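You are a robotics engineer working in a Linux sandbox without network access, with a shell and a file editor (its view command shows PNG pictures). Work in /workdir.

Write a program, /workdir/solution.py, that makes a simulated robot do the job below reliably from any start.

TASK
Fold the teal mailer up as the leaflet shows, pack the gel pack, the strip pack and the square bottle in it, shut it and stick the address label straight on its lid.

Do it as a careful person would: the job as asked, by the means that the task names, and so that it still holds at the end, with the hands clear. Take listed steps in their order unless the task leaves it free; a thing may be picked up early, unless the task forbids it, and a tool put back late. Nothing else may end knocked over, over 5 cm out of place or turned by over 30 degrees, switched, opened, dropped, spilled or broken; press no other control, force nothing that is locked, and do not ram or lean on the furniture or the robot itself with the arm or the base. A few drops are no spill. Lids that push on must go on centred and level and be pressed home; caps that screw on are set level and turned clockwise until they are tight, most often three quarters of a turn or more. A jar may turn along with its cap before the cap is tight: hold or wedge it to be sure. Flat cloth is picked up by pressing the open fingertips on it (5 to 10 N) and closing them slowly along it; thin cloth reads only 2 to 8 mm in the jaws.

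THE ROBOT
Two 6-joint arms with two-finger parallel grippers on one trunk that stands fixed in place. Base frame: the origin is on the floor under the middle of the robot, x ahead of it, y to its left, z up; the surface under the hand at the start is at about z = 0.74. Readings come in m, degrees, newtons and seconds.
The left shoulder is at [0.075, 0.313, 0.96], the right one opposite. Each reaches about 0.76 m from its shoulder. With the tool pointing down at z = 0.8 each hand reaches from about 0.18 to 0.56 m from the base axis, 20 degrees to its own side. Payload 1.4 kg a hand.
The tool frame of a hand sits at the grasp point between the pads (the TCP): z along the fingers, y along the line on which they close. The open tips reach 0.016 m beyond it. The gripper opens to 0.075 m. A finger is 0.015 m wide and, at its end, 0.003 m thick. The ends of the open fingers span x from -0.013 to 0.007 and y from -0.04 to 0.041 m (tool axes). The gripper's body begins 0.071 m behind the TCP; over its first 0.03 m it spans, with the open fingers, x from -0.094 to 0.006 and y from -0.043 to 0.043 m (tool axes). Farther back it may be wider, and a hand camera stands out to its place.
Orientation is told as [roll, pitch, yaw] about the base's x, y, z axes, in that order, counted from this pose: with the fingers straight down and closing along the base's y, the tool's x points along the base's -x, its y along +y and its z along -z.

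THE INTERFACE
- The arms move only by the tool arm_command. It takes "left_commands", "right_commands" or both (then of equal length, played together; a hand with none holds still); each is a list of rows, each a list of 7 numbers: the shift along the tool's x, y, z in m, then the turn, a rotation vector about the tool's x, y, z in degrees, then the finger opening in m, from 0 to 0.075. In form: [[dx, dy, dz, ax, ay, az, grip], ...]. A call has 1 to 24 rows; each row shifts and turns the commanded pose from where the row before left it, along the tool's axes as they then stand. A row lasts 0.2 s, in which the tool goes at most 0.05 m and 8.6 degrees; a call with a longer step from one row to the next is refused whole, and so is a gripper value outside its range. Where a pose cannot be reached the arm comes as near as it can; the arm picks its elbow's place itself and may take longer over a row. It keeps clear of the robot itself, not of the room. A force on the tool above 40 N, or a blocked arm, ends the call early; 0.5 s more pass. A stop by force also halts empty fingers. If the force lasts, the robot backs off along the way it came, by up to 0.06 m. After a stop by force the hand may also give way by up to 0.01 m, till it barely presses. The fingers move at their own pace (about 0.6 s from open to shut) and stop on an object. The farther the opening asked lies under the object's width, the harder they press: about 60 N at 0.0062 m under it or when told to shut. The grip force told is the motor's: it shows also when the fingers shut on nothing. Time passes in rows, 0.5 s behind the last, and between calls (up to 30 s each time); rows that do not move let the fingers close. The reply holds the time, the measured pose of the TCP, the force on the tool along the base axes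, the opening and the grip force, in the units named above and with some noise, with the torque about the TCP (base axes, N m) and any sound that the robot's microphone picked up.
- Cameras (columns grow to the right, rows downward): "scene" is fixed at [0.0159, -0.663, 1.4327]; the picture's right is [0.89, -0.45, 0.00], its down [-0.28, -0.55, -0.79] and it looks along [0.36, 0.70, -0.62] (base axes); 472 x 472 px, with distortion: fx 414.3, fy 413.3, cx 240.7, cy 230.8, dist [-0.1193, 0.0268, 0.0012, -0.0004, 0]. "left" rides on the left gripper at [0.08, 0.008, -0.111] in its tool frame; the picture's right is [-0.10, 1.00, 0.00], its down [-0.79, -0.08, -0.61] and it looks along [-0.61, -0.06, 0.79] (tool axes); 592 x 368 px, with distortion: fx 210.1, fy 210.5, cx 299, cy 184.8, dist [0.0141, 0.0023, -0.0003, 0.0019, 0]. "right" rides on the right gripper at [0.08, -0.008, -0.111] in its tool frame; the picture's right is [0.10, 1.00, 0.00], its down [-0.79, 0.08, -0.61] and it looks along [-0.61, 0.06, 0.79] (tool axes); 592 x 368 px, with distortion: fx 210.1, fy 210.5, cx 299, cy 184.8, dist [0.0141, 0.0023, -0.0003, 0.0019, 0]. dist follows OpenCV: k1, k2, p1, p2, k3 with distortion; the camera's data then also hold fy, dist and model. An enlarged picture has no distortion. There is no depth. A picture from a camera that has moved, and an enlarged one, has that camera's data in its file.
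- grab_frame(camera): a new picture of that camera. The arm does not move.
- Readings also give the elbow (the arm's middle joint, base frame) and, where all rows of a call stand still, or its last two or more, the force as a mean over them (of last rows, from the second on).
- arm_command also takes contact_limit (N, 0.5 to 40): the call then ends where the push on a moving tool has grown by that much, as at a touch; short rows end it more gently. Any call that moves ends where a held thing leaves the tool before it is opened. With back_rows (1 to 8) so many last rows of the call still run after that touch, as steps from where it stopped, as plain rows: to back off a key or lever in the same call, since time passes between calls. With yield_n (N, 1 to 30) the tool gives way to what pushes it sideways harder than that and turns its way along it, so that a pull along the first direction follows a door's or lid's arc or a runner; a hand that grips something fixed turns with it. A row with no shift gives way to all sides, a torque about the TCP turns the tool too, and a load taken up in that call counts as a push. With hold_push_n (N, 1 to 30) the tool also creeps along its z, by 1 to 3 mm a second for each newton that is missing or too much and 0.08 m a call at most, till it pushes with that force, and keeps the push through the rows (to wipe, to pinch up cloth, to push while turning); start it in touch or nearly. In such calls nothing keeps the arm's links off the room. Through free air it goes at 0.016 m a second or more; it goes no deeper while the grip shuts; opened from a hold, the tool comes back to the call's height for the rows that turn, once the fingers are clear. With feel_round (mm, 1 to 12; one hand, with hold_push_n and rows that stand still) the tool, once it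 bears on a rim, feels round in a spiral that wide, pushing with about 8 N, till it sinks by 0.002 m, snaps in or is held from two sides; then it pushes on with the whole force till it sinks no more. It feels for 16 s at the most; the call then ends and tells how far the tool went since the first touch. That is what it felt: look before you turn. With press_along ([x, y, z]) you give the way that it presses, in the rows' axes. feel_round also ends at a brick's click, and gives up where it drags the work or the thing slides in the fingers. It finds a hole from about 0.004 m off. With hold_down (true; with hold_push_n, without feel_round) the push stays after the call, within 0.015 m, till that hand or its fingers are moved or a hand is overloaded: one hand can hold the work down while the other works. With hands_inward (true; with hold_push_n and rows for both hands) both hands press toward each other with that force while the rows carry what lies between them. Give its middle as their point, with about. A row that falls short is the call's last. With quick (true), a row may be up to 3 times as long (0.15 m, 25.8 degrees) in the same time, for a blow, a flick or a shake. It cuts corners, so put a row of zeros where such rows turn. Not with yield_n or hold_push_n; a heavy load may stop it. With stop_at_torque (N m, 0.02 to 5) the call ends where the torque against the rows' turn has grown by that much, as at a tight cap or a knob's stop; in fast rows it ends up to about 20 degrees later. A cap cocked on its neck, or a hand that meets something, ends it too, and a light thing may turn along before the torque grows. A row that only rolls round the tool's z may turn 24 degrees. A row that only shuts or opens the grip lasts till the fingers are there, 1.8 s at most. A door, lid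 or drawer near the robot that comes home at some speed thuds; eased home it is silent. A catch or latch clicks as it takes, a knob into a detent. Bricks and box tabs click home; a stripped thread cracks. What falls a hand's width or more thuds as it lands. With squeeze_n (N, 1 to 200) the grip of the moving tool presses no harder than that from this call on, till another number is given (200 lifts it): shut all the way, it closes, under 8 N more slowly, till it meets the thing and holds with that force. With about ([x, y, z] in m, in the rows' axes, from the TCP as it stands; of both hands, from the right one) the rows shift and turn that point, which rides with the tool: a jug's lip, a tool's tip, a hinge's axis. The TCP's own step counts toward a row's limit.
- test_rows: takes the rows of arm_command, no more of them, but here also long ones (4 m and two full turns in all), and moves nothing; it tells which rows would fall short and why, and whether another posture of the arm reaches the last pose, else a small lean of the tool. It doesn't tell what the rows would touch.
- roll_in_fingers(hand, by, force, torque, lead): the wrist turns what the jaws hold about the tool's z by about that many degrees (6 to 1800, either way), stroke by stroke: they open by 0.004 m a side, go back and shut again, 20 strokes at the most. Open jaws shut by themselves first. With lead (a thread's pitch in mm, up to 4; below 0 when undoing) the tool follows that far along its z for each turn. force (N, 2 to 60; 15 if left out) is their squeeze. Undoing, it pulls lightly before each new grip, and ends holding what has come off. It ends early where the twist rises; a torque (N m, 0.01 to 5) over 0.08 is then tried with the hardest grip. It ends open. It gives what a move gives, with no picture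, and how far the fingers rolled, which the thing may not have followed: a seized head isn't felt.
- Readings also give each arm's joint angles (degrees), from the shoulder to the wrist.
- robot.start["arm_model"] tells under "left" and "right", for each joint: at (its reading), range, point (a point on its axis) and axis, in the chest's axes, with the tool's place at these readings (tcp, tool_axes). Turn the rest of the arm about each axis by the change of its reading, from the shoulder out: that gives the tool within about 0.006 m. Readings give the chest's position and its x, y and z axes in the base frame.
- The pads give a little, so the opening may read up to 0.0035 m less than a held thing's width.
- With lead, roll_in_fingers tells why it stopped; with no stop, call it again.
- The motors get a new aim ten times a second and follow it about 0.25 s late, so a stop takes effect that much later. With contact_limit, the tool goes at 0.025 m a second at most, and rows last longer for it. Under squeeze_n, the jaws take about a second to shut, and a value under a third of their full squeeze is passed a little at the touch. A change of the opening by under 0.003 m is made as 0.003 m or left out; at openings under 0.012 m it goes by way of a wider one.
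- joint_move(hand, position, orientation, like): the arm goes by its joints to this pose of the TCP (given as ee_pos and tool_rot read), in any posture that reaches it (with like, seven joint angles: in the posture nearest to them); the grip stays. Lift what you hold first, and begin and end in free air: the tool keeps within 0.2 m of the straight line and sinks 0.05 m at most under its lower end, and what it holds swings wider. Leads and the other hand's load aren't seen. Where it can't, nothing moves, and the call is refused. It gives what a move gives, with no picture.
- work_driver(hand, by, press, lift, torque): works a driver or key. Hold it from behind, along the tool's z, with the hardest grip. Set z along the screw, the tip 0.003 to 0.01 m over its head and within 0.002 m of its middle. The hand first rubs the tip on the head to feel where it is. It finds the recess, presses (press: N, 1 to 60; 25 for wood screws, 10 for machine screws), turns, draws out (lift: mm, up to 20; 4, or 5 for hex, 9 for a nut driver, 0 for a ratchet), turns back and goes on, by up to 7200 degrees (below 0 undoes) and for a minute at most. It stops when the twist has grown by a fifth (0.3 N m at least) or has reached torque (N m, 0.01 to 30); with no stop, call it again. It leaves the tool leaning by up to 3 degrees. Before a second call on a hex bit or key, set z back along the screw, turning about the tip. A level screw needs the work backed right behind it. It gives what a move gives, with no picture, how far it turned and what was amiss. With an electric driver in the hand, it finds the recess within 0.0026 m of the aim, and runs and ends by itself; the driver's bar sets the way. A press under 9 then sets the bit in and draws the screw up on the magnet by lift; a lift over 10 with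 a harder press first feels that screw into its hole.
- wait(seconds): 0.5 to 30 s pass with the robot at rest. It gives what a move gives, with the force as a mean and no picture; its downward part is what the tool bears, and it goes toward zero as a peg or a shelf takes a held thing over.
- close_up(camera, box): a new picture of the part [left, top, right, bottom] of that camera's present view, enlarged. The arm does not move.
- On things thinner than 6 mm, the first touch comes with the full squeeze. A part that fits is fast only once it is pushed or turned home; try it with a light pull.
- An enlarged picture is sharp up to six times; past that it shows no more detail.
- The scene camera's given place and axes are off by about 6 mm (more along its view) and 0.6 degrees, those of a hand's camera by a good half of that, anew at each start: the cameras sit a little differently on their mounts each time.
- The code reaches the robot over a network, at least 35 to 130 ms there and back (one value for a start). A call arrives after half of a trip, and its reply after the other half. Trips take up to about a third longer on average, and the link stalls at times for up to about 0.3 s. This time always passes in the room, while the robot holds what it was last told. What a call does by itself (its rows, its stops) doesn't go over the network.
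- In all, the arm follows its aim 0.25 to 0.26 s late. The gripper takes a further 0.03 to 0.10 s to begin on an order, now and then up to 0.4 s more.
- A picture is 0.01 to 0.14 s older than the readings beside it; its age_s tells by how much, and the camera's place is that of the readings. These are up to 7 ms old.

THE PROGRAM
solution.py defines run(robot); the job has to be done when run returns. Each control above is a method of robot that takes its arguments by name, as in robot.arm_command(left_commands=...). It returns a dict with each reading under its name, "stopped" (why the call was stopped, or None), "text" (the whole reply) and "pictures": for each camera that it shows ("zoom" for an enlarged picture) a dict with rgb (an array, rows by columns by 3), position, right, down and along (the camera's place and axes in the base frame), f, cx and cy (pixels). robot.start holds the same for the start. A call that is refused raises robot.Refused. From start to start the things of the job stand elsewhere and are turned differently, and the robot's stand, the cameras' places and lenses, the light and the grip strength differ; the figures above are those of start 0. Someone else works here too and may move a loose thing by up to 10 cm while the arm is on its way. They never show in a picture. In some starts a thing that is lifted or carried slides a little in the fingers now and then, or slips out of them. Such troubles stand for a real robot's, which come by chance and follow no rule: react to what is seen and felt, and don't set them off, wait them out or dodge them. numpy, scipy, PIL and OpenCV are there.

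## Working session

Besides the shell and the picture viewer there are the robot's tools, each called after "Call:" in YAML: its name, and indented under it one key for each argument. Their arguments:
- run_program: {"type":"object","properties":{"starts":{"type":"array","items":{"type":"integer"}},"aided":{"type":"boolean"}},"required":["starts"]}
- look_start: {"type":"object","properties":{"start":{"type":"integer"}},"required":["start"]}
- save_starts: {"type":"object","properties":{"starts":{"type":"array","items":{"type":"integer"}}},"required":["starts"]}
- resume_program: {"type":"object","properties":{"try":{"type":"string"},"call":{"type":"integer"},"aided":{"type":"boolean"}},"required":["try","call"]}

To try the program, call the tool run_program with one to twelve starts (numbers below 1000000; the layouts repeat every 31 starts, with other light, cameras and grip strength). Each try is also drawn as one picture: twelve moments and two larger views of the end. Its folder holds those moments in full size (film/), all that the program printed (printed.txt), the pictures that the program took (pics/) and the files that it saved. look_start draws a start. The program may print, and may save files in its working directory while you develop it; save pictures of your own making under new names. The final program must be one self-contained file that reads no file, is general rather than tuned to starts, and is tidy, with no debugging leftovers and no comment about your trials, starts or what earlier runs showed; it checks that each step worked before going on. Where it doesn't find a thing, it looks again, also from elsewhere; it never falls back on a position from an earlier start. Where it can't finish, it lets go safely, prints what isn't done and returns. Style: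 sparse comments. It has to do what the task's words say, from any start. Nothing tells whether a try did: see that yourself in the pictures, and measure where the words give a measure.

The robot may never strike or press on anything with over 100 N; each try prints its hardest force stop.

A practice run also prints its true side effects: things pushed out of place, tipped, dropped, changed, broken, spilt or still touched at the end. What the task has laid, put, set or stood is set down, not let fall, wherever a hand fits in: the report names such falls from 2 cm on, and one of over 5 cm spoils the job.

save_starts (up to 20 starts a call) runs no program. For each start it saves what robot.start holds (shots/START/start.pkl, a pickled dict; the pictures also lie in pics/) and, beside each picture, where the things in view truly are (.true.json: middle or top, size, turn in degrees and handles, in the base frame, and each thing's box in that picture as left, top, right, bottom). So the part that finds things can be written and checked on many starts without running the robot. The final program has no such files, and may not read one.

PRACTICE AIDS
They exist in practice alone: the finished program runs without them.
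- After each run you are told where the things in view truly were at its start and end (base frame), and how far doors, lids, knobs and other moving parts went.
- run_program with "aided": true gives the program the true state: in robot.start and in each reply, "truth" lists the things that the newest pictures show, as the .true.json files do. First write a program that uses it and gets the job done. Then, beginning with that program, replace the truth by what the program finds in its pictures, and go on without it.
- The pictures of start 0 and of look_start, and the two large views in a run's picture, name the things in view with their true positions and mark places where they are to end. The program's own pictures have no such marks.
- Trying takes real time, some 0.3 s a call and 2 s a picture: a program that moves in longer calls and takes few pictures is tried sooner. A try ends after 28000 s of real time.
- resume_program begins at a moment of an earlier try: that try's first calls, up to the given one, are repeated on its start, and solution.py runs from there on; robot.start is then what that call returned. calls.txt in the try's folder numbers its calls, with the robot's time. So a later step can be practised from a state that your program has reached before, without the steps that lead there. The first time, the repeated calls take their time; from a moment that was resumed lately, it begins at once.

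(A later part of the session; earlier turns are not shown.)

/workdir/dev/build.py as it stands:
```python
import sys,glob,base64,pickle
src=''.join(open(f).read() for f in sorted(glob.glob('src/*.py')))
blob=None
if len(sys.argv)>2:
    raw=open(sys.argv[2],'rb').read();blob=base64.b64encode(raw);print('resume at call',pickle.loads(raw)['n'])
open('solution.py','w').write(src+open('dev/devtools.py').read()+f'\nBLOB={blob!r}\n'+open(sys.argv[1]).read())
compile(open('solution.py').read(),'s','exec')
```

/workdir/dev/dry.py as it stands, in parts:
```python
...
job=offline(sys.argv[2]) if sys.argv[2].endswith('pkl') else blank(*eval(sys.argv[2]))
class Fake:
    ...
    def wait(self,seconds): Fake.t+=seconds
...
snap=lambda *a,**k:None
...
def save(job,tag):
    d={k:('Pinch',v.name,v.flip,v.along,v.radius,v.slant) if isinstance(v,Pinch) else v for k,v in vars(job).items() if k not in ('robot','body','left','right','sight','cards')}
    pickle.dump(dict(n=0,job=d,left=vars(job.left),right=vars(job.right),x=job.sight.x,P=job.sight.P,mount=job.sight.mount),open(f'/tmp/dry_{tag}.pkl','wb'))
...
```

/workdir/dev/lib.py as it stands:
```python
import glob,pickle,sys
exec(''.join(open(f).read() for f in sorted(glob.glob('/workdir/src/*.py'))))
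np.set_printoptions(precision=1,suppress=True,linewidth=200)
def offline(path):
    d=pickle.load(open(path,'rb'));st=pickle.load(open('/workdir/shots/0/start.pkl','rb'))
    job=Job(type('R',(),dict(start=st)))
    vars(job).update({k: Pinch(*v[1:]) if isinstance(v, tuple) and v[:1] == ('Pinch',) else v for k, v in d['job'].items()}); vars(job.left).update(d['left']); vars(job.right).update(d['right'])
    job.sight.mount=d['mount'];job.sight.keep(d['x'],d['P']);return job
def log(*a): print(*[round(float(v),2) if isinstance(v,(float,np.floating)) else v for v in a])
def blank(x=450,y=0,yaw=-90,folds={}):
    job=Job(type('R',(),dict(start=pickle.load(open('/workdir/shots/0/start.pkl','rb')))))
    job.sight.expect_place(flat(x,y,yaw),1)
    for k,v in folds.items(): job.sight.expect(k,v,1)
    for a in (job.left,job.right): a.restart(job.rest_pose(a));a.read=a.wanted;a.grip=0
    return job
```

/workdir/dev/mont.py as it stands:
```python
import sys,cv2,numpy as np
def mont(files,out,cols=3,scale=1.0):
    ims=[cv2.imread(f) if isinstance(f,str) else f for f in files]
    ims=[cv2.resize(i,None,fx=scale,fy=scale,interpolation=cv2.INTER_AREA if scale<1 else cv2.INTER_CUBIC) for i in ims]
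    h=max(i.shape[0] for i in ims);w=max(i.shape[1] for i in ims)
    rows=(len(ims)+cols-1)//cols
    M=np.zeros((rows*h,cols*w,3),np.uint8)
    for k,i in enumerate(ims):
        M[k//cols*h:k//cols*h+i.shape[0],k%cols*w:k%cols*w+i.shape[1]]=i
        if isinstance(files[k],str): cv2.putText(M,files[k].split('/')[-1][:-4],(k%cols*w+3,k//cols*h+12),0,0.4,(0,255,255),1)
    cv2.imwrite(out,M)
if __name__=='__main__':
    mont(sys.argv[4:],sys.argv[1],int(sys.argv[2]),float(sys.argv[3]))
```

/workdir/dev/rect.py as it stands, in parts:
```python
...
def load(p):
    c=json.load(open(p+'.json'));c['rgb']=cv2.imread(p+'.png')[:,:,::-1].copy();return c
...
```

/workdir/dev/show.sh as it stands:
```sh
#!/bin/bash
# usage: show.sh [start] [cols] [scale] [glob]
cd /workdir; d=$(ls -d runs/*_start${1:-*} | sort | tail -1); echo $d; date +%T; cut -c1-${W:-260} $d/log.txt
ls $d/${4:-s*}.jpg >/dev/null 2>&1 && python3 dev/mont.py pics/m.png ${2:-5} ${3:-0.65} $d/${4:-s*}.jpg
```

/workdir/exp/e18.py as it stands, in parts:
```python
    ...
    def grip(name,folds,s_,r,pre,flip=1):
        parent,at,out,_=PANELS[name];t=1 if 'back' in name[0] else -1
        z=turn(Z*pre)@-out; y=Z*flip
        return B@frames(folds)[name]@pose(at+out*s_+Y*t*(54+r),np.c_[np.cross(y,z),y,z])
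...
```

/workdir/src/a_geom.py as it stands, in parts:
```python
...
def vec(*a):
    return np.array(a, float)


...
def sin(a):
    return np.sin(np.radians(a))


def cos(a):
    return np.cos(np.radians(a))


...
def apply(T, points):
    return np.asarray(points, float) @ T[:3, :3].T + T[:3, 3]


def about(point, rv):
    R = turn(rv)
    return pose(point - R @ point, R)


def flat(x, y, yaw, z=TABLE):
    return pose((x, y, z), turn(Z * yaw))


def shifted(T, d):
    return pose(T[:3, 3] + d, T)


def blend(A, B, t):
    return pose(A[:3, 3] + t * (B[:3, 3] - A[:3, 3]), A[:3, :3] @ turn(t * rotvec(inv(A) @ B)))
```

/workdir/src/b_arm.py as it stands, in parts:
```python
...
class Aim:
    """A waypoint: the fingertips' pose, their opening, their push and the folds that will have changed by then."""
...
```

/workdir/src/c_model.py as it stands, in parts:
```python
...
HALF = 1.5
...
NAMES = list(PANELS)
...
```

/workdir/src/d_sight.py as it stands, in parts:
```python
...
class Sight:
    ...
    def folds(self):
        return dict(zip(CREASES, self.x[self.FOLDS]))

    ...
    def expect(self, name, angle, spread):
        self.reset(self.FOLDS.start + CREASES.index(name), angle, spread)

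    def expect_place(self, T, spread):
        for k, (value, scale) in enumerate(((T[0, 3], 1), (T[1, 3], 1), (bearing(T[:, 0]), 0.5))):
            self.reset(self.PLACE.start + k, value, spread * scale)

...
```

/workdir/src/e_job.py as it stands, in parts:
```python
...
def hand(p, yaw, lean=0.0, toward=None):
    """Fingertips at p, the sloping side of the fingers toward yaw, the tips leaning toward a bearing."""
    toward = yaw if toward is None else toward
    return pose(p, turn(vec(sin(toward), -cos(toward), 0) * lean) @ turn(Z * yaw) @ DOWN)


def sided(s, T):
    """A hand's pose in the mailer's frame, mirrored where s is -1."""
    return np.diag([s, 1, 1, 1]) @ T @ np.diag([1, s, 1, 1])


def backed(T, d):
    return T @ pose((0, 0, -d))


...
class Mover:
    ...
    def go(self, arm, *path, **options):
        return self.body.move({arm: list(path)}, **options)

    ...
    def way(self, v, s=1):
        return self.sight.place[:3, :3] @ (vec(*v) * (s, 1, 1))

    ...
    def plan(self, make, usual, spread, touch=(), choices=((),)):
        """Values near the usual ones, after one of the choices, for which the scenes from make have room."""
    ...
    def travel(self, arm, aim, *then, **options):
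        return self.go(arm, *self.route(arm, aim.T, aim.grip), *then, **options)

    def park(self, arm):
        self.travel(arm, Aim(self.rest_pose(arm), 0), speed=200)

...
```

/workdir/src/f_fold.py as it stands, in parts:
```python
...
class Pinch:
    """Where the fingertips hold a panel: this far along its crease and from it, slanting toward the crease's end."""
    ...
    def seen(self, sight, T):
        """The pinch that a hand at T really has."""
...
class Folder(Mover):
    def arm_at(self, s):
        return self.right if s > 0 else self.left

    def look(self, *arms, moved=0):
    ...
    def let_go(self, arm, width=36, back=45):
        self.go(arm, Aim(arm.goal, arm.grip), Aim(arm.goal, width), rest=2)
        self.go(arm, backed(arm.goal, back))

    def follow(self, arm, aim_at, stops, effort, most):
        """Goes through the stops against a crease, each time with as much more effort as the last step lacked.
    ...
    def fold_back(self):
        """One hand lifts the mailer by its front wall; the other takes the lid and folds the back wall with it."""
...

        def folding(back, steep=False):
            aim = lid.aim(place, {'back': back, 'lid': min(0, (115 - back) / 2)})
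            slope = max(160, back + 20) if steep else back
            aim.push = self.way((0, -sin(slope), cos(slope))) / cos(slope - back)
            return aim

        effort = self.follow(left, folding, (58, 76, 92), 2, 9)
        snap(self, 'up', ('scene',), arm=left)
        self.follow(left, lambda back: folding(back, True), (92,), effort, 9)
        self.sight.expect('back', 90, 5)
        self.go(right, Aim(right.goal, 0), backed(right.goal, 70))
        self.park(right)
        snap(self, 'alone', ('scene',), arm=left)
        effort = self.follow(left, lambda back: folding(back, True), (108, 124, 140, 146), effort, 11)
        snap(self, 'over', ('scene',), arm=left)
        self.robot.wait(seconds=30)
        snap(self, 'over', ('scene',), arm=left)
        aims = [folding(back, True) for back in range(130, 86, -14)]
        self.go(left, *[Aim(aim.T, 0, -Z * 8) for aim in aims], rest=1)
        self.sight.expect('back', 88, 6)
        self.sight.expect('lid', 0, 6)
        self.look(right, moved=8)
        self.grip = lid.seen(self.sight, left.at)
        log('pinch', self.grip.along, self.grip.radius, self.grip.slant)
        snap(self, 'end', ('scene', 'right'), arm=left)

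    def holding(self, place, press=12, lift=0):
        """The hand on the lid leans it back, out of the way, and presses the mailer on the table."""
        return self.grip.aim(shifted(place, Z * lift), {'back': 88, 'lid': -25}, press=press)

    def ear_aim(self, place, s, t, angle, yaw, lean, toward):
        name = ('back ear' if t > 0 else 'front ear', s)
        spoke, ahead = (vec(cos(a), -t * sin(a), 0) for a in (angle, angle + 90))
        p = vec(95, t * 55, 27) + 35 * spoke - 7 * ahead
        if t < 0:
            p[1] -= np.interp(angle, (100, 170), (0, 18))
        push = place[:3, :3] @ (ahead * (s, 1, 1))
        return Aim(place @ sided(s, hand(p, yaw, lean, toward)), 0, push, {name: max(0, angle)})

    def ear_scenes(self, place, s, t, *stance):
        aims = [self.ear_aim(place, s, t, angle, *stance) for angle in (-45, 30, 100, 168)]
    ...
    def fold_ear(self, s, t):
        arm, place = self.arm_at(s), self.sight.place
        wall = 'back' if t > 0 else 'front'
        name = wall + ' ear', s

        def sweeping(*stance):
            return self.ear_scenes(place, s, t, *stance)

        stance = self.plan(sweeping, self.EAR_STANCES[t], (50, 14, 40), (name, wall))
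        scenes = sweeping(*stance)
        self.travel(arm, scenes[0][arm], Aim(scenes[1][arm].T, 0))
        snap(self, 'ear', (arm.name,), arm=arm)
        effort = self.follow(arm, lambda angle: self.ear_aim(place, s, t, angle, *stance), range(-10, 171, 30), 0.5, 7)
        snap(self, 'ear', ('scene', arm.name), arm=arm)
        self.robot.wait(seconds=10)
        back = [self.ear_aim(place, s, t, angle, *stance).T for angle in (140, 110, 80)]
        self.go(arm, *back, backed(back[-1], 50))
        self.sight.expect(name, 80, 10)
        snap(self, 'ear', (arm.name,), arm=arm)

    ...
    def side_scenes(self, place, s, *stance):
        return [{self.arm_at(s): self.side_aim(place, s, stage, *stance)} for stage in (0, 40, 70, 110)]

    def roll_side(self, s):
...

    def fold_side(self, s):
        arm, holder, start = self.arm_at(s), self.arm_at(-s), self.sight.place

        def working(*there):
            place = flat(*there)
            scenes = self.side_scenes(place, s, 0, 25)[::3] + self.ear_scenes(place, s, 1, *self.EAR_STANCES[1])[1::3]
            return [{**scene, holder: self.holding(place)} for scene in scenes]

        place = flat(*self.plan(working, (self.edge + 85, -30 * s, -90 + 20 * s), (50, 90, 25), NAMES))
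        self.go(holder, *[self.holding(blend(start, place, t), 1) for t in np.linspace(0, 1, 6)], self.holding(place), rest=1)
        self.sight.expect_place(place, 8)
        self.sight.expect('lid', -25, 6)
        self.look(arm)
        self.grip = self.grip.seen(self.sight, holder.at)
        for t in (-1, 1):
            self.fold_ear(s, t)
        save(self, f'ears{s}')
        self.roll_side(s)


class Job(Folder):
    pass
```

Call:
resume_program:
  try: "049_start6"
  call: 79
  aided: true

```text
start 6: the program ran to its end; ended at 261 s after 66 calls; force stops 0; side effects: wj mailer lid is still touched; wj mailer left dust is still touched; wj mailer right inner is still touched; picture: runs/050_start6/film.png
truly, at the start (base frame, m): teal mailer middle [0.43, -0.059, 0.741], turned -93.0 degrees; gel pack middle [0.517, 0.254, 0.748], turned 119.0 degrees; teal mailer inside top [0.434, -0.059, 0.743], turned -93.0 degrees; strip pack middle [0.413, 0.264, 0.748], turned 61.0 degrees; square bottle middle [0.606, 0.359, 0.755], turned 9.0 degrees; address label middle [0.503, -0.371, 0.815], turned -95.0 degrees; teal mailer right front ear middle [0.343, -0.173, 0.741], turned to -0.0 degrees (shut 90.0, open 0.0); teal mailer front wall middle [0.348, -0.055, 0.741], turned to -0.0 degrees (shut 90.0, open 0.0); teal mailer right outer wall middle [0.424, -0.186, 0.741], turned to -0.0 degrees (shut 90.0, open 0.0); teal mailer right wall top middle [0.422, -0.218, 0.741], turned to 0.0 degrees (shut 90.0, open 0.0); teal mailer right inner wall middle [0.421, -0.25, 0.741], turned to 0.0 degrees (shut 90.0, open 0.0); teal mailer left front ear middle [0.354, 0.064, 0.741], turned to -0.0 degrees (shut 90.0, open 0.0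); teal mailer right back ear middle [0.506, -0.181, 0.741], turned to 0.0 degrees (shut 90.0, open 0.0); teal mailer back wall middle [0.513, -0.063, 0.741], turned to -0.0 degrees (shut 90.0, open 0.0); teal mailer left outer wall middle [0.436, 0.069, 0.741], turned to -0.0 degrees (shut 90.0, open 0.0); teal mailer left wall top middle [0.438, 0.101, 0.741], turned to 0.0 degrees (shut 90.0, open 0.0)
truly, at the end (base frame, m): teal mailer middle [0.367, 0.025, 0.763], turned -77.0 degrees; gel pack middle [0.517, 0.254, 0.748], turned 119.0 degrees; teal mailer inside top [0.371, 0.026, 0.763], turned -77.0 degrees; strip pack middle [0.431, 0.286, 0.748], turned 58.0 degrees; square bottle middle [0.606, 0.359, 0.755], turned 9.0 degrees; address label middle [0.503, -0.371, 0.815], turned -95.0 degrees; teal mailer left lid wing middle [0.468, 0.158, 0.813], turned to 0.9 degrees (shut 90.0, open 0.0); teal mailer right back ear middle [0.465, -0.074, 0.754], turned to 2.9 degrees (shut 90.0, open 0.0); teal mailer right inner wall middle [0.403, -0.098, 0.782], turned to 5.1 degrees (shut 90.0, open 0.0); teal mailer right outer wall middle [0.395, -0.099, 0.763], turned to -0.0 degrees (shut 90.0, open 0.0); teal mailer right lid wing middle [0.515, -0.053, 0.813], turned to 0.1 degrees (shut 90.0, open 0.0); teal mailer left back ear middle [0.414, 0.157, 0.753], turned to -0.0 degrees (shut 90.0, open 0.0); teal mailer right wall top middle [0.401, -0.125, 0.765], turned to 138.6 degrees (shut 90.0, open 0.0); teal mailer lid middle [0.492, 0.053, 0.812], turned to 36.8 degrees (shut 90.0, open 0.0); teal mailer back wall middle [0.441, 0.042, 0.754], turned to 47.4 degrees (shut 90.0, open 0.0); teal mailer right front ear middle [0.355, -0.099, 0.809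], turned to 2.1 degrees (shut 90.0, open 0.0)
truly, parts that move: teal mailer right front ear turns from 90 (shut) to 0 (open) degrees: -0 at the start, -30.5 to 17.7 on the way, 2.1 at the end; teal mailer front wall turns from 90 (shut) to 0 (open) degrees: -0 at the start, -0 to 112.1 on the way, 95.8 at the end; teal mailer right outer wall turns from 90 (shut) to 0 (open) degrees: -0 at the start, -2 to 2.8 on the way, -0 at the end; teal mailer right wall top turns from 90 (shut) to 0 (open) degrees: 0 at the start, 0 to 149 on the way, 138.6 at the end; teal mailer right inner wall turns from 90 (shut) to 0 (open) degrees: 0 at the start, -0.1 to 14.6 on the way, 5.1 at the end; teal mailer left front ear turns from 90 (shut) to 0 (open) degrees: -0 at the start, -30.5 to -0 on the way, -30.5 at the end; teal mailer right back ear turns from 90 (shut) to 0 (open) degrees: 0 at the start, 0 to 16 on the way, 2.9 at the end; teal mailer back wall turns from 90 (shut) to 0 (open) degrees: -0 at the start, -1.6 to 125.2 on the way, 47.4 at the end
```

```bash
cd /workdir && W=200 dev/show.sh 6 5 0.6
```

```text
runs/050_start6
23:10:29
[1] plan working [433.  32. -78.] [ 17.  20. 139.  -1.  31.  50.] 8.38
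[4] look 0.27 err [ 0.9 40.  -0. ] 0.7 lid=11(-36) back=60(+22) feL=-30(+31) front=88(-4)
[4] plan sweeping [ 10.  18. 110.] [ 17.  62. 121.  50.  50.  50.] 0.0
[7] ear [0.393, 0.025, 0.742] -79.0 t0 feR=8 wL=1 oR=1 lid=12 back=51 front=97 flap=-1 | r at [117.5 -88.9  23.3] goal [114.8 -84.7  27. ] F [-1.1  1.3 -2.1] w 0.0
[8] follow -10 11.97 2.3 r at [128.3 -80.9  21.7] goal [128.3 -68.   27. ] F [0.2 1.8 0.1] w 0.0
[9] follow 20 17.26 4.89 r at [130.5 -67.   20.8] goal [130.3 -49.6  27. ] F [-0.7  4.5 -1.4] w 0.0
[10] follow 50 19.1 7.0 r at [123.8 -56.2  21.5] goal [122.9 -32.7  27. ] F [-5.3  7.2 -5.3] w 0.0
[11] follow 80 12.38 7.0 r at [104.2 -64.5  16.2] goal [108.  -21.7  27. ] F [-7.2  6.6 -4. ] w 0.0
[12] follow 110 -35.07 1.74 r at [ 77.2 -71.9  15.4] goal [ 89.6 -22.3  27. ] F [-4.7  3.7 -3. ] w 0.0
[13] follow 140 -25.35 0.5 r at [ 72.  -68.8  15.8] goal [ 72.7 -37.4  27. ] F [-0.9  3.  -1.8] w 0.0
[14] follow 170 -10.53 0.5 r at [ 66.7 -72.3  19.5] goal [ 61.7 -60.   27. ] F [-0.9  1.5 -1.4] w 0.0
[16] ear [0.407, 0.033, 0.742] -75.0 t1 wL=-1 feR=3 front=102 lid=15 back=50 tR=1 flap=-1 | r at [ 66.7 -72.3  19.5] goal [ 61.7 -60.   27. ] F [-0.9  1.5 -1.4] w 0.0
[19] ear [0.409, 0.031, 0.753] -75.0 t12 wL=-1 feR=4 lid=17 tR=1 back=59 front=96 flap=-1 | r at [111.5 -39.2  74. ] goal [113.3 -36.3  74.6] F [0.8 0.  0.4] w 0.0
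[19] plan sweeping [  4.  38. 147.] [ 17.  20. 231.  12.   9.  50.] 0.0
[21] ear [0.408, 0.031, 0.753] -75.0 t12 wL=-1 lid=17 tR=1 back=59 flap=-1 | r at [113.9  84.7  27.8] goal [114.8  84.7  27. ] F [-0.4  0.2 -0.8] w 0.0
[22] follow -10 -0.31 0.5 r at [126.2  66.8  25.1] goal [128.3  68.   27. ] F [ 1.5 -1.4  1.3] w 0.0
[23] follow 20 4.57 1.18 r at [128.2  54.5  29.9] goal [130.3  49.6  27. ] F [ 1.8 -2.2  1.4] w 0.0
[24] follow 50 9.61 2.63 r at [125.6  42.8  31.7] goal [122.9  32.7  27. ] F [-2.1 -1.  -1.7] w 0.0
[25] follow 80 18.7 5.43 r at [121.5  38.4  33. ] goal [108.   21.7  27. ] F [-6.6 -0.6 -3. ] w 0.0
[26] follow 110 -12.19 3.6 r at [79.8 37.4 43.1] goal [89.6 19.7 27. ] F [-1.5 -1.8  0.8] w 0.0
[27] follow 140 -12.36 1.75 r at [66.5 39.3 40.9] goal [72.7 27.1 27. ] F [-2.1  2.4 -2.2] w 0.0
[28] follow 170 -4.79 1.03 r at [61.4 47.1 35.4] goal [61.7 42.  27. ] F [-1.8  2.4 -2.5] w 0.0
[30] ear [0.379, 0.03, 0.769] -76.0 t28 wL=1 beR=3 lid=30 back=58 oR=2 tR=1 flap=-1 feR=4 | r at [61.4 47.1 35.4] goal [61.7 42.  27. ] F [-1.8  2.4 -2.5] w 0.0
[33] ear [0.379, 0.03, 0.769] -76.0 t28 wL=1 oR=2 beR=3 feR=4 lid=30 back=58 | r at [134.8   4.1  63.9] goal [134.    5.   66.3] F [ 1.3 -1.5  2. ] w 0.0
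[33] SAVED ears1
[33] plan rolling [ 0. 25.] [ 26.  39. 139.  11.  26.  50.] 0.01
[37] lifted [0.39, 0.024, 0.781] -77.0 t6 wL=1 lid=11 back=58 oR=1 flap=-1 beR=3 oL=1 | r at [231.9   0.6  12. ] goal [232.   0.  12.] F [-0.1  0.3  0.1] w 0.0
[40] under [0.379, 0.027, 0.771] -77.0 t33 wL=1 iR=7 tR=7 lid=36 oR=3 beR=3 back=59 flap=-1 oL=2 | r at [204.5   0.3   4.5] goal [198.   0.   9.] F [-2.   0.4  0.2] w 0.0
[41] follow 20 8.25 2.24 r at [193.4   5.   23. ] goal [184.   0.  26.] F [-3.6 -0.1 -0.7] w 0.0
[42] roll20 [0.372, 0.027, 0.766] -77.0 t27 wL=1 iR=15 tR=20 lid=36 beR=3 oR=3 back=53 flap=-1 | 
[43] follow 30 1.22 2.42 r at [159.9   3.3  46.1] goal [160.   0.  48.] F [-2.1 -0.4  0.5] w 0.0
[44] roll30 [0.369, 0.026, 0.76] -77.0 t20 wL=1 iR=13 tR=64 beR=3 oR=3 lid=36 back=46 feR=4 | 
[45] follow 40 -6.54 1.44 r at [140.4   1.2  60.2] goal [147.3   0.   58. ] F [-1.4  0.3 -0.9] w 39.9
[46] roll40 [0.369, 0.027, 0.761] -77.0 t21 wL=1 iR=4 tR=74 beR=3 oR=3 lid=36 feR=4 back=46 | 
[47] follow 50 0.71 1.55 r at [128.3  -1.8  58.1] goal [128.3   0.   61.4] F [-0.8 -0.6  1.3] w 62.1
[48] roll50 [0.37, 0.027, 0.762] -77.0 t22 wL=1 iR=4 tR=74 beR=3 oR=3 lid=36 feR=4 back=47 | 
[49] follow 60 3.23 2.03 r at [108.   -0.4  61. ] goal [104.7  -0.   61.4] F [-2.5  0.5 -1.7] w 62.2
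[50] roll60 [0.37, 0.027, 0.763] -77.0 t23 wL=1 iR=8 beR=3 oR=3 tR=98 lid=36 feR=4 back=49 | 
[51] follow 70 2.64 2.43 r at [84.5 -1.  53.2] goal [81.1 -0.  57.4] F [-1.7 -0.1 -1.9] w 62.1
[52] roll70 [0.37, 0.027, 0.764] -77.0 t24 wL=1 iR=8 beR=3 oR=3 tR=127 lid=36 feR=2 back=50 | 
[53] follow 80 -5.1 1.66 r at [88.8 -1.6 39.6] goal [81.9 -0.  44.5] F [-0.9 -0.4 -2. ] w 53.2
[54] roll80 [0.37, 0.027, 0.764] -77.0 t24 wL=1 iR=8 beR=3 oR=3 tR=134 lid=36 feR=2 back=50 | 
[55] follow 90 -1.23 1.48 r at [89.9  2.6 31.4] goal [85.5 -0.  31.6] F [-0.7 -0.5 -1.9] w 39.1
[56] roll90 [0.37, 0.027, 0.764] -77.0 t24 wL=1 beR=3 iR=8 oR=3 tR=140 lid=36 feR=2 back=50 | 
[57] follow 100 -1.64 1.23 r at [94.4  3.3 24.3] goal [91. -0. 24.] F [-0.4 -0.4 -1.6] w 24.1
[58] roll100 [0.37, 0.027, 0.764] -77.0 t24 wL=1 beR=3 iR=8 oR=3 tR=148 lid=36 feR=2 back=50 | 
[59] follow 110 0.3 1.28 r at [94.1  3.8 23.6] goal [93.  0. 22.] F [-1.   0.3 -3.6] w 20.2
[60] roll110 [0.37, 0.026, 0.764] -77.0 t25 wL=1 beR=3 iR=8 oR=3 tR=148 lid=37 feR=2 back=50 | 
[63] shut [0.368, 0.025, 0.764] -77.0 t24 wL=1 beR=3 iR=7 oR=1 tR=149 lid=37 back=49 feR=2 | r at [92.   6.3 23.6] goal [95.  0. 22.] F [ 0.  -0.7  0.2] w 0.0
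[66] open [0.367, 0.025, 0.763] -77.0 t23 wL=1 beR=3 iR=5 tR=139 lid=37 back=47 feR=2 | r at [92.   6.8 23.8] goal [95.  0. 22.] F [ 0.3 -1.6  1.5] w 45.2
[66] SAVED right
[66] real 157.76 cpu 5.01
```

View /workdir/pics/m.png

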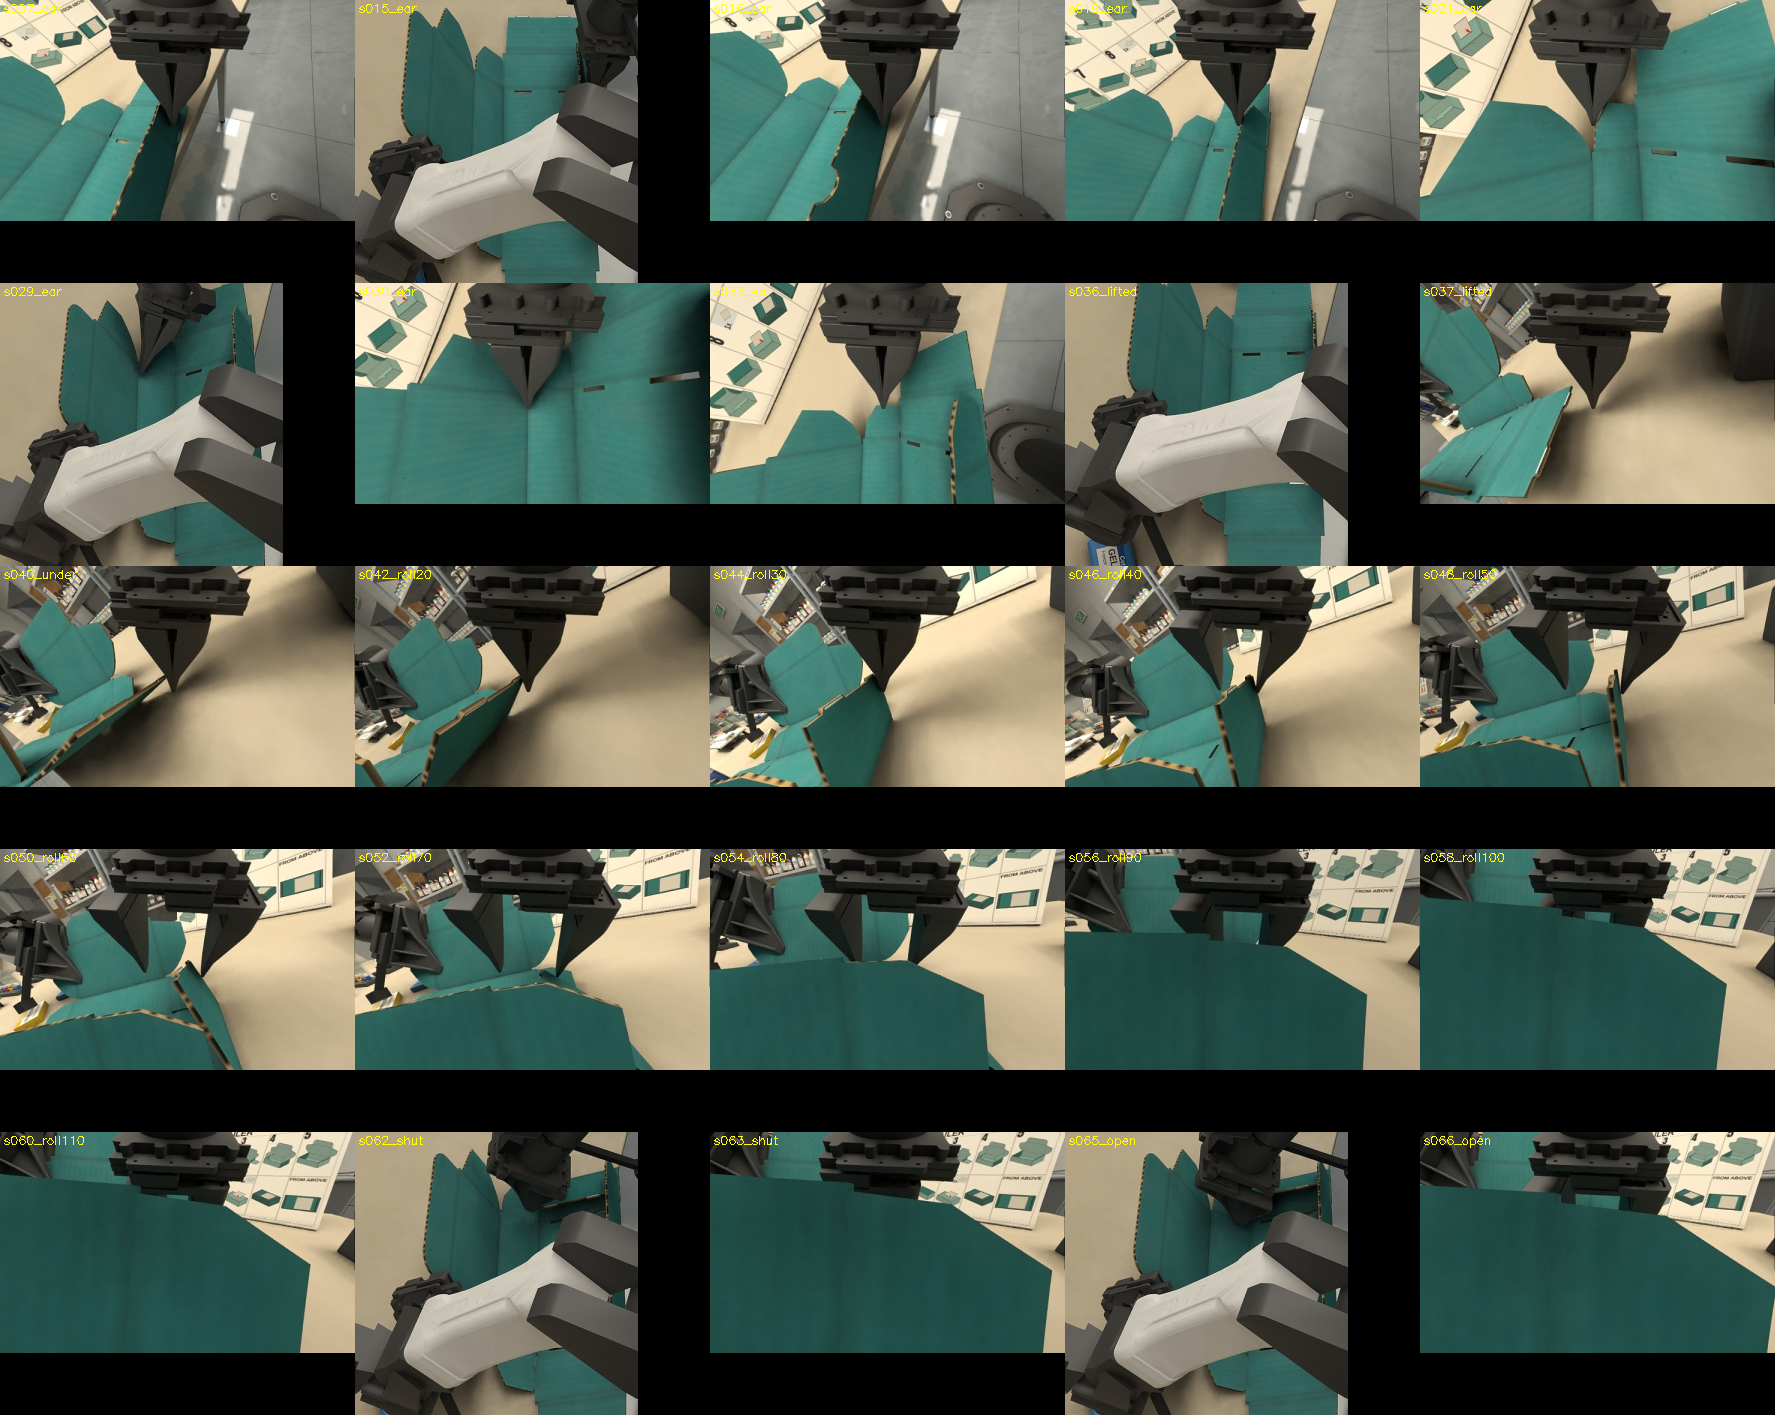

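```bash
cd /workdir && python3 - <<'EOF'
import json,glob
for s in range(31):
    d=json.load(open(sorted(glob.glob(f'shots/{s}/pics/*scene.true.json'))[0]))
    d=d if isinstance(d,list) else d.get('things',d)
    t={x['name']:x for f in glob.glob(f'shots/{s}/pics/*.true.json') for x in (lambda d:d if isinstance(d,list) else d['things'])(json.load(open(f)))}
    f=lambda n:'(%4d,%4d,%4d)'%(t[n]['centre'][0]*1000,t[n]['centre'][1]*1000,t[n]['yaw']) if n in t else '-'*16
    print('%2d'%s,*[f(n) for n in ('teal mailer','gel pack','strip pack','square bottle','address label')])
EOF
python3 - <<'EOF'
import re
p='/workdir/src/f_fold.py'
s=open(p).read()
a=s.index("        def folding(back, steep=False):")
b=s.index("    EAR_STANCES")
new='''        def folding(back, steep=False):
            aim = lid.aim(place, {'back': back, 'lid': min(0, 0.6 * (95 - back))})
            slope = max(160, back + 20) if steep else back
            aim.push = self.way((0, -sin(slope), cos(slope))) / cos(slope - back)
            return aim

        effort = self.follow(left, folding, (58, 76, 92), 2, 9)
        self.follow(left, lambda back: folding(back, True), (92,), effort, 9)
        self.sight.expect('back', 90, 5)
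        self.go(right, Aim(right.goal, 0), backed(right.goal, 70))
        self.park(right)
        snap(self, 'alone', ('scene',), arm=left)
        for stops in (108, 124), (140, 152), (158, 158):
            effort = self.follow(left, lambda back: folding(back, True), stops, effort, 15)
            snap(self, 'over', ('scene',), arm=left)
        self.robot.wait(seconds=30)
        snap(self, 'over', ('scene',), arm=left)
        self.go(left, *[lid.aim(place, {'back': back, 'lid': back / -5}, press=(back - 80) / 8) for back in range(145, 84, -15)])
        self.let_go(left, 40, 85)
        self.park(left)
        self.sight.expect('back', 82, 8)
        self.sight.expect('lid', -15, 8)
        self.look(left, right, moved=12)
        snap(self, 'end', ('scene', 'right'), arm=left)

    def holding(self, place, press=12, lift=0):
        """The hand that pinches a wall holds it upright and presses the mailer on the table."""
        return self.grip.aim(shifted(place, Z * lift), {self.grip.name: 90}, press=press)

    def ear_aim(self, place, s, t, angle, yaw, lean, toward):
        wall = 'back' if t > 0 else 'front'
        spoke, ahead = (vec(cos(a), -t * sin(a), 0) for a in (angle, angle + 90))
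        leaning = about(vec(0, t * 54, HALF), X * t * (self.sight.folds[wall] - 90))
        p = apply(leaning, vec(95, t * 54, 22) + 36 * spoke - 7 * ahead)
        push = place[:3, :3] @ (ahead * (s, 1, 1))
        return Aim(place @ sided(s, hand(p, yaw, lean, toward)), 0, push, {(wall + ' ear', s): max(0, angle)})

    def ear_scenes(self, place, s, t, *stance):
        aims = [self.ear_aim(place, s, t, angle, *stance) for angle in (-45, 30, 100, 160)]
        return [{self.arm_at(s): aim} for aim in [Aim(backed(aims[0].T, 45), 0)] + aims]

    def fold_ear(self, s, t):
        arm, place = self.arm_at(s), self.sight.place
        wall = 'back' if t > 0 else 'front'
        name = wall + ' ear', s

        def sweeping(*stance):
            return self.ear_scenes(place, s, t, *stance)

        stance = self.plan(sweeping, self.EAR_STANCES[t], (50, 14, 40), (name, wall))
        scenes = sweeping(*stance)
        self.travel(arm, scenes[0][arm], Aim(scenes[1][arm].T, 0))
        snap(self, 'ear', (arm.name,), arm=arm)
        effort = 0.5
        for stops in (-10, 15, 40), (65, 90, 115), (140, 160):
            effort = self.follow(arm, lambda angle: self.ear_aim(place, s, t, angle, *stance), stops, effort, 6)
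            snap(self, 'ear', (arm.name,), arm=arm)
        self.robot.wait(seconds=10)
        back = [self.ear_aim(place, s, t, angle, *stance).T for angle in (130, 100, 70)]
        self.go(arm, *back, backed(back[-1], 50))
        self.sight.expect(name, 75, 10)
        snap(self, 'ear', (arm.name,), arm=arm)

'''
s=s[:a]+new+s[b:]
a=s.index("    def fold_side(self, s):")
b=s.index("class Job(Folder)")
new='''    def fold_side(self, s):
        arm, holder, start = self.arm_at(s), self.arm_at(-s), self.sight.place
        front = {'front': self.sight.folds['front']}

        def working(flip, along, slant, *there):
            place, self.grip = flat(*there), Pinch('front', flip, along, 30, slant)
            scenes = self.side_scenes(place, s, 0, 25)[::3] + self.ear_scenes(place, s, 1, *self.EAR_STANCES[1])[1::3]
            scenes += self.ear_scenes(place, s, -1, *self.EAR_STANCES[-1])[4:]
            return [{holder: self.grip.aim(start, front, 40)}] + [{**scene, holder: self.holding(place)} for scene in scenes]

        values = self.plan(working, (-50 * s, -22 * s, self.edge + 85, -20 * s, -90), (25, 15, 50, 90, 30), NAMES, ((1,), (-1,)))
        taking, place = working(*values)[0][holder], flat(*values[3:])
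        self.travel(holder, Aim(backed(taking.T, 50), 40), taking)
        self.go(holder, Aim(taking.T, 0), rest=3)
        self.go(holder, *[self.holding(blend(start, place, t), 1) for t in np.linspace(0, 1, 6)], self.holding(place), rest=1)
        self.sight.expect_place(place, 8)
        self.sight.expect('front', 90, 4)
        self.look(arm)
        self.grip = self.grip.seen(self.sight, holder.at)
        save(self, f'held{s}')
        for t in (-1, 1):
            self.fold_ear(s, t)
        save(self, f'ears{s}')
        self.roll_side(s)


'''
s=s[:a]+new+s[b:]
open(p,'w').write(s)
EOF
cat > exp/e32.py <<'EOF'
def experiment(job):
    job.fold_back(); save(job, 'back')
    job.fold_side(1); save(job, 'right')
EOF
python3 dev/dry.py exp/e32.py runs/043_start6/state_front.pkl 2>&1 | tail -20
```

```text
 0 ( 364,   6,-101) ( 546, 207, 161) ( 404, 346, -76) ( 312, 286, 113) ( 407,-370, -76)
 1 ( 447,  64, -68) ( 645, 327, 159) ( 534, 384, 103) ( 447, 461, -31) ( 402,-277,-102)
 2 ( 463,   5, -92) ( 575, 401,  18) ( 446, 375,  92) ( 378, 274, 161) ( 491,-381,-102)
 3 ( 478, -64,  23) ( 409, 280, -32) ( 644, 337,-155) ( 593, 223,-140) ( 584,-293, -78)
 4 ( 367, -11,-109) ( 449, 292,-144) ( 580, 221,  51) ( 371, 397, -44) ( 366,-377, -80)
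 5 ( 388, -30, -84) ( 594, 108,  61) ( 484, 290, 140) ( 401, 182, -91) ( 555,-413, -98)
 6 ( 430, -59, -93) ( 517, 254, 119) ( 413, 264,  61) ( 606, 359,   9) ( 503,-371, -95)
 7 ( 366,-105, -28) ( 497, 347,  65) ( 275, 154,  10) ( 325, 263, 125) ( 476,-406, -72)
 8 ( 306,  38,-103) ( 530, 139, -23) ( 548, 256, -48) ( 305, 366, 125) ( 378,-392, -59)
 9 ( 445,  14, -60) ( 564, 258,  93) ( 435, 327,  -3) ( 344, 281,  99) ( 645,-225, -93)
10 ( 458, -55,-116) ( 365, 314, 165) ( 617, 219, 171) ( 438, 219, -21) ( 502,-387, -74)
11 ( 402,  42, -83) ( 583, 184, 113) ( 535, 328, -71) ( 415, 261,  93) ( 413,-413,-115)
12 ( 480,-122,-117) ( 746, 212,-104) ( 541, 177,-111) ( 542, 329,-148) ( 474,-426,-120)
13 ( 435,  66, -91) ( 612, 172,   9) ( 574, 297, -85) ( 378, 334,-178) ( 402,-438, -76)
14 ( 434, -61, -91) ( 461, 218, -11) ( 700, 185,-162) ( 574, 184, 133) ( 658,-382, -76)
15 ( 474,   3, -87) ( 664, 285, 114) ( 473, 314, -19) ( 421, 430,-115) ( 517,-391, -56)
16 ( 443,  61,-116) ( 683, 265, 118) ( 499, 352,-129) ( 386, 303, 155) ( 586,-373, -72)
17 ( 384, -64,-111) ( 361, 333,  31) ( 286, 216,-140) ( 498, 177, 150) ( 521,-327,-125)
18 ( 349, -51,-115) ( 444, 295, 134) ( 594, 229, -99) ( 316, 258, 109) ( 461,-397,-115)
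19 ( 420, -15,-103) ( 636, 212,-163) ( 453, 272, -94) ( 378, 226, -90) ( 640,-417,-112)
20 ( 358,-155, -56) ( 423, 174,-161) ( 388, 281,  96) ( 313, 133, -64) ( 499,-391,-114)
21 ( 379,  40, -90) ( 576, 207, 174) ( 293, 217,-175) ( 369, 342,-138) ( 517,-312, -79)
22 ( 406,  -6, -63) ( 612, 219, 176) ( 462, 295,  81) ( 600, 128, -22) ( 552,-405,-105)
23 ( 450,  81,-142) ( 385, 301,-141) ( 634, 337,  88) ( 435, 442, -30) ( 586,-255, -94)
24 ( 427,  38,-126) ( 556, 283, 134) ( 370, 262, -16) ( 329, 394, 168) ( 370,-389,-109)
25 ( 461,-190, -86) ( 649, 195,  21) ( 532, 152,-115) ( 396, 109,-140) ( 613,-503, -80)
26 ( 443,-138,-111) ( 520, 215, -84) ( 389, 116, 103) ( 392, 224, 127) ( 438,-522,-100)
27 ( 490,  30,-129) ( 546, 275, -35) ( 564, 396,  82) ( 410, 248,-108) ( 571,-319, -81)
28 ( 467, -74,-111) ( 601, 280,-142) ( 696, 176,   2) ( 422, 230, 117) ( 462,-451, -75)
29 ( 464,  -9, -81) ( 536, 409,  38) ( 643, 301, -40) ( 437, 296,  99) ( 565,-284,-126)
30 ( 457, 144, -93) ( 734, 261, 111) ( 564, 393, 165) ( 430, 452,  -5) ( 480,-300, -75)
plan lifting [ -1.  45.  10. -68. 459. -43. -45.] [ 6.  8. 20.  2. 25. 50.] 1.43
plan holding [ 0. 49. -3.  8. 20. 89.] [ 30.  12. 136.   2.   6.  50.] 1.51
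plan working [  1. -72. -34. 444.  23. -80.] [17. 11. 72.  6. 26.  7.] 5.17
plan sweeping [ 10.  18. 110.] [ 18.  57. 126.  50.  50.   5.] 0.54
plan sweeping [  7.  39. 146.] [ 20.  12. 235.  11.   9.  50.] 0.0
plan rolling [ 3. 25.] [ 25.  39. 149.   6.  14.  50.] 0.26
robot time 162 cpu 18.2
```

```bash
cd /workdir && python3 dev/build.py exp/e32.py runs/043_start6/state_front.pkl
```

```text
resume at call 42
```

Call:
resume_program:
  try: "043_start6"
  call: 42
  aided: true

```text
start 6: the program ran to its end; ended at 258 s after 81 calls; force stops 0; side effects: wj mailer front is still touched; wj mailer left front ear is still touched; picture: runs/051_start6/film.png
truly, at the start (base frame, m): teal mailer middle [0.43, -0.059, 0.741], turned -93.0 degrees; gel pack middle [0.517, 0.254, 0.748], turned 119.0 degrees; teal mailer inside top [0.434, -0.059, 0.743], turned -93.0 degrees; strip pack middle [0.413, 0.264, 0.748], turned 61.0 degrees; square bottle middle [0.606, 0.359, 0.755], turned 9.0 degrees; address label middle [0.503, -0.371, 0.815], turned -95.0 degrees; teal mailer right front ear middle [0.343, -0.173, 0.741], turned to -0.0 degrees (shut 90.0, open 0.0); teal mailer front wall middle [0.348, -0.055, 0.741], turned to -0.0 degrees (shut 90.0, open 0.0); teal mailer right outer wall middle [0.424, -0.186, 0.741], turned to -0.0 degrees (shut 90.0, open 0.0); teal mailer right wall top middle [0.422, -0.218, 0.741], turned to 0.0 degrees (shut 90.0, open 0.0); teal mailer right inner wall middle [0.421, -0.25, 0.741], turned to 0.0 degrees (shut 90.0, open 0.0); teal mailer left front ear middle [0.354, 0.064, 0.741], turned to -0.0 degrees (shut 90.0, open 0.0); teal mailer right back ear middle [0.506, -0.181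, 0.741], turned to 0.0 degrees (shut 90.0, open 0.0); teal mailer back wall middle [0.513, -0.063, 0.741], turned to -0.0 degrees (shut 90.0, open 0.0); teal mailer left outer wall middle [0.436, 0.069, 0.741], turned to -0.0 degrees (shut 90.0, open 0.0); teal mailer left wall top middle [0.438, 0.101, 0.741], turned to 0.0 degrees (shut 90.0, open 0.0)
truly, at the end (base frame, m): teal mailer middle [0.465, 0.004, 0.742], turned -79.0 degrees; gel pack middle [0.517, 0.254, 0.748], turned 119.0 degrees; teal mailer inside top [0.469, 0.005, 0.743], turned -79.0 degrees; strip pack middle [0.413, 0.264, 0.748], turned 61.0 degrees; square bottle middle [0.606, 0.359, 0.755], turned 9.0 degrees; address label middle [0.503, -0.371, 0.815], turned -95.0 degrees; teal mailer left front ear middle [0.379, 0.105, 0.769], turned to -28.7 degrees (shut 90.0, open 0.0); teal mailer right front ear middle [0.452, -0.092, 0.769], turned to 97.0 degrees (shut 90.0, open 0.0); teal mailer right wall top middle [0.495, -0.153, 0.742], turned to 0.0 degrees (shut 90.0, open 0.0); teal mailer right outer wall middle [0.489, -0.121, 0.742], turned to 0.5 degrees (shut 90.0, open 0.0); teal mailer left outer wall middle [0.441, 0.129, 0.742], turned to 0.6 degrees (shut 90.0, open 0.0); teal mailer front wall middle [0.412, -0.006, 0.77], turned to 90.2 degrees (shut 90.0, open 0.0); teal mailer right inner wall middle [0.501, -0.184, 0.742], turned to -0.0 degrees (shut 90.0, open 0.0); teal mailer right back ear middle [0.56, -0.099, 0.76], turned to -1.4 degrees (shut 90.0, open 0.0); teal mailer left wall top middle [0.435, 0.161, 0.742], turned to 0.0 degrees (shut 90.0, open 0.0); teal mailer left inner wall middle [0.429, 0.192, 0.742], turned to -0.0 degrees (shut 90.0, open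 0.0)
truly, parts that move: teal mailer right front ear turns from 90 (shut) to 0 (open) degrees: -0 at the start, -30.5 to 162.3 on the way, 97 at the end; teal mailer front wall turns from 90 (shut) to 0 (open) degrees: -0 at the start, -0 to 90.2 on the way, 90.2 at the end; teal mailer right outer wall turns from 90 (shut) to 0 (open) degrees: -0 at the start, -0 to 1.1 on the way, 0.5 at the end; teal mailer right wall top turns from 90 (shut) to 0 (open) degrees: 0 at the start, 0 to 0 on the way, 0 at the end; teal mailer right inner wall turns from 90 (shut) to 0 (open) degrees: 0 at the start, 0 to 0 on the way, -0 at the end; teal mailer left front ear turns from 90 (shut) to 0 (open) degrees: -0 at the start, -30.5 to -0 on the way, -28.7 at the end; teal mailer right back ear turns from 90 (shut) to 0 (open) degrees: 0 at the start, -3.2 to 0.2 on the way, -1.4 at the end; teal mailer back wall turns from 90 (shut) to 0 (open) degrees: -0 at the start, -1.5 to 137.4 on the way, 44.5 at the end
EXC
```

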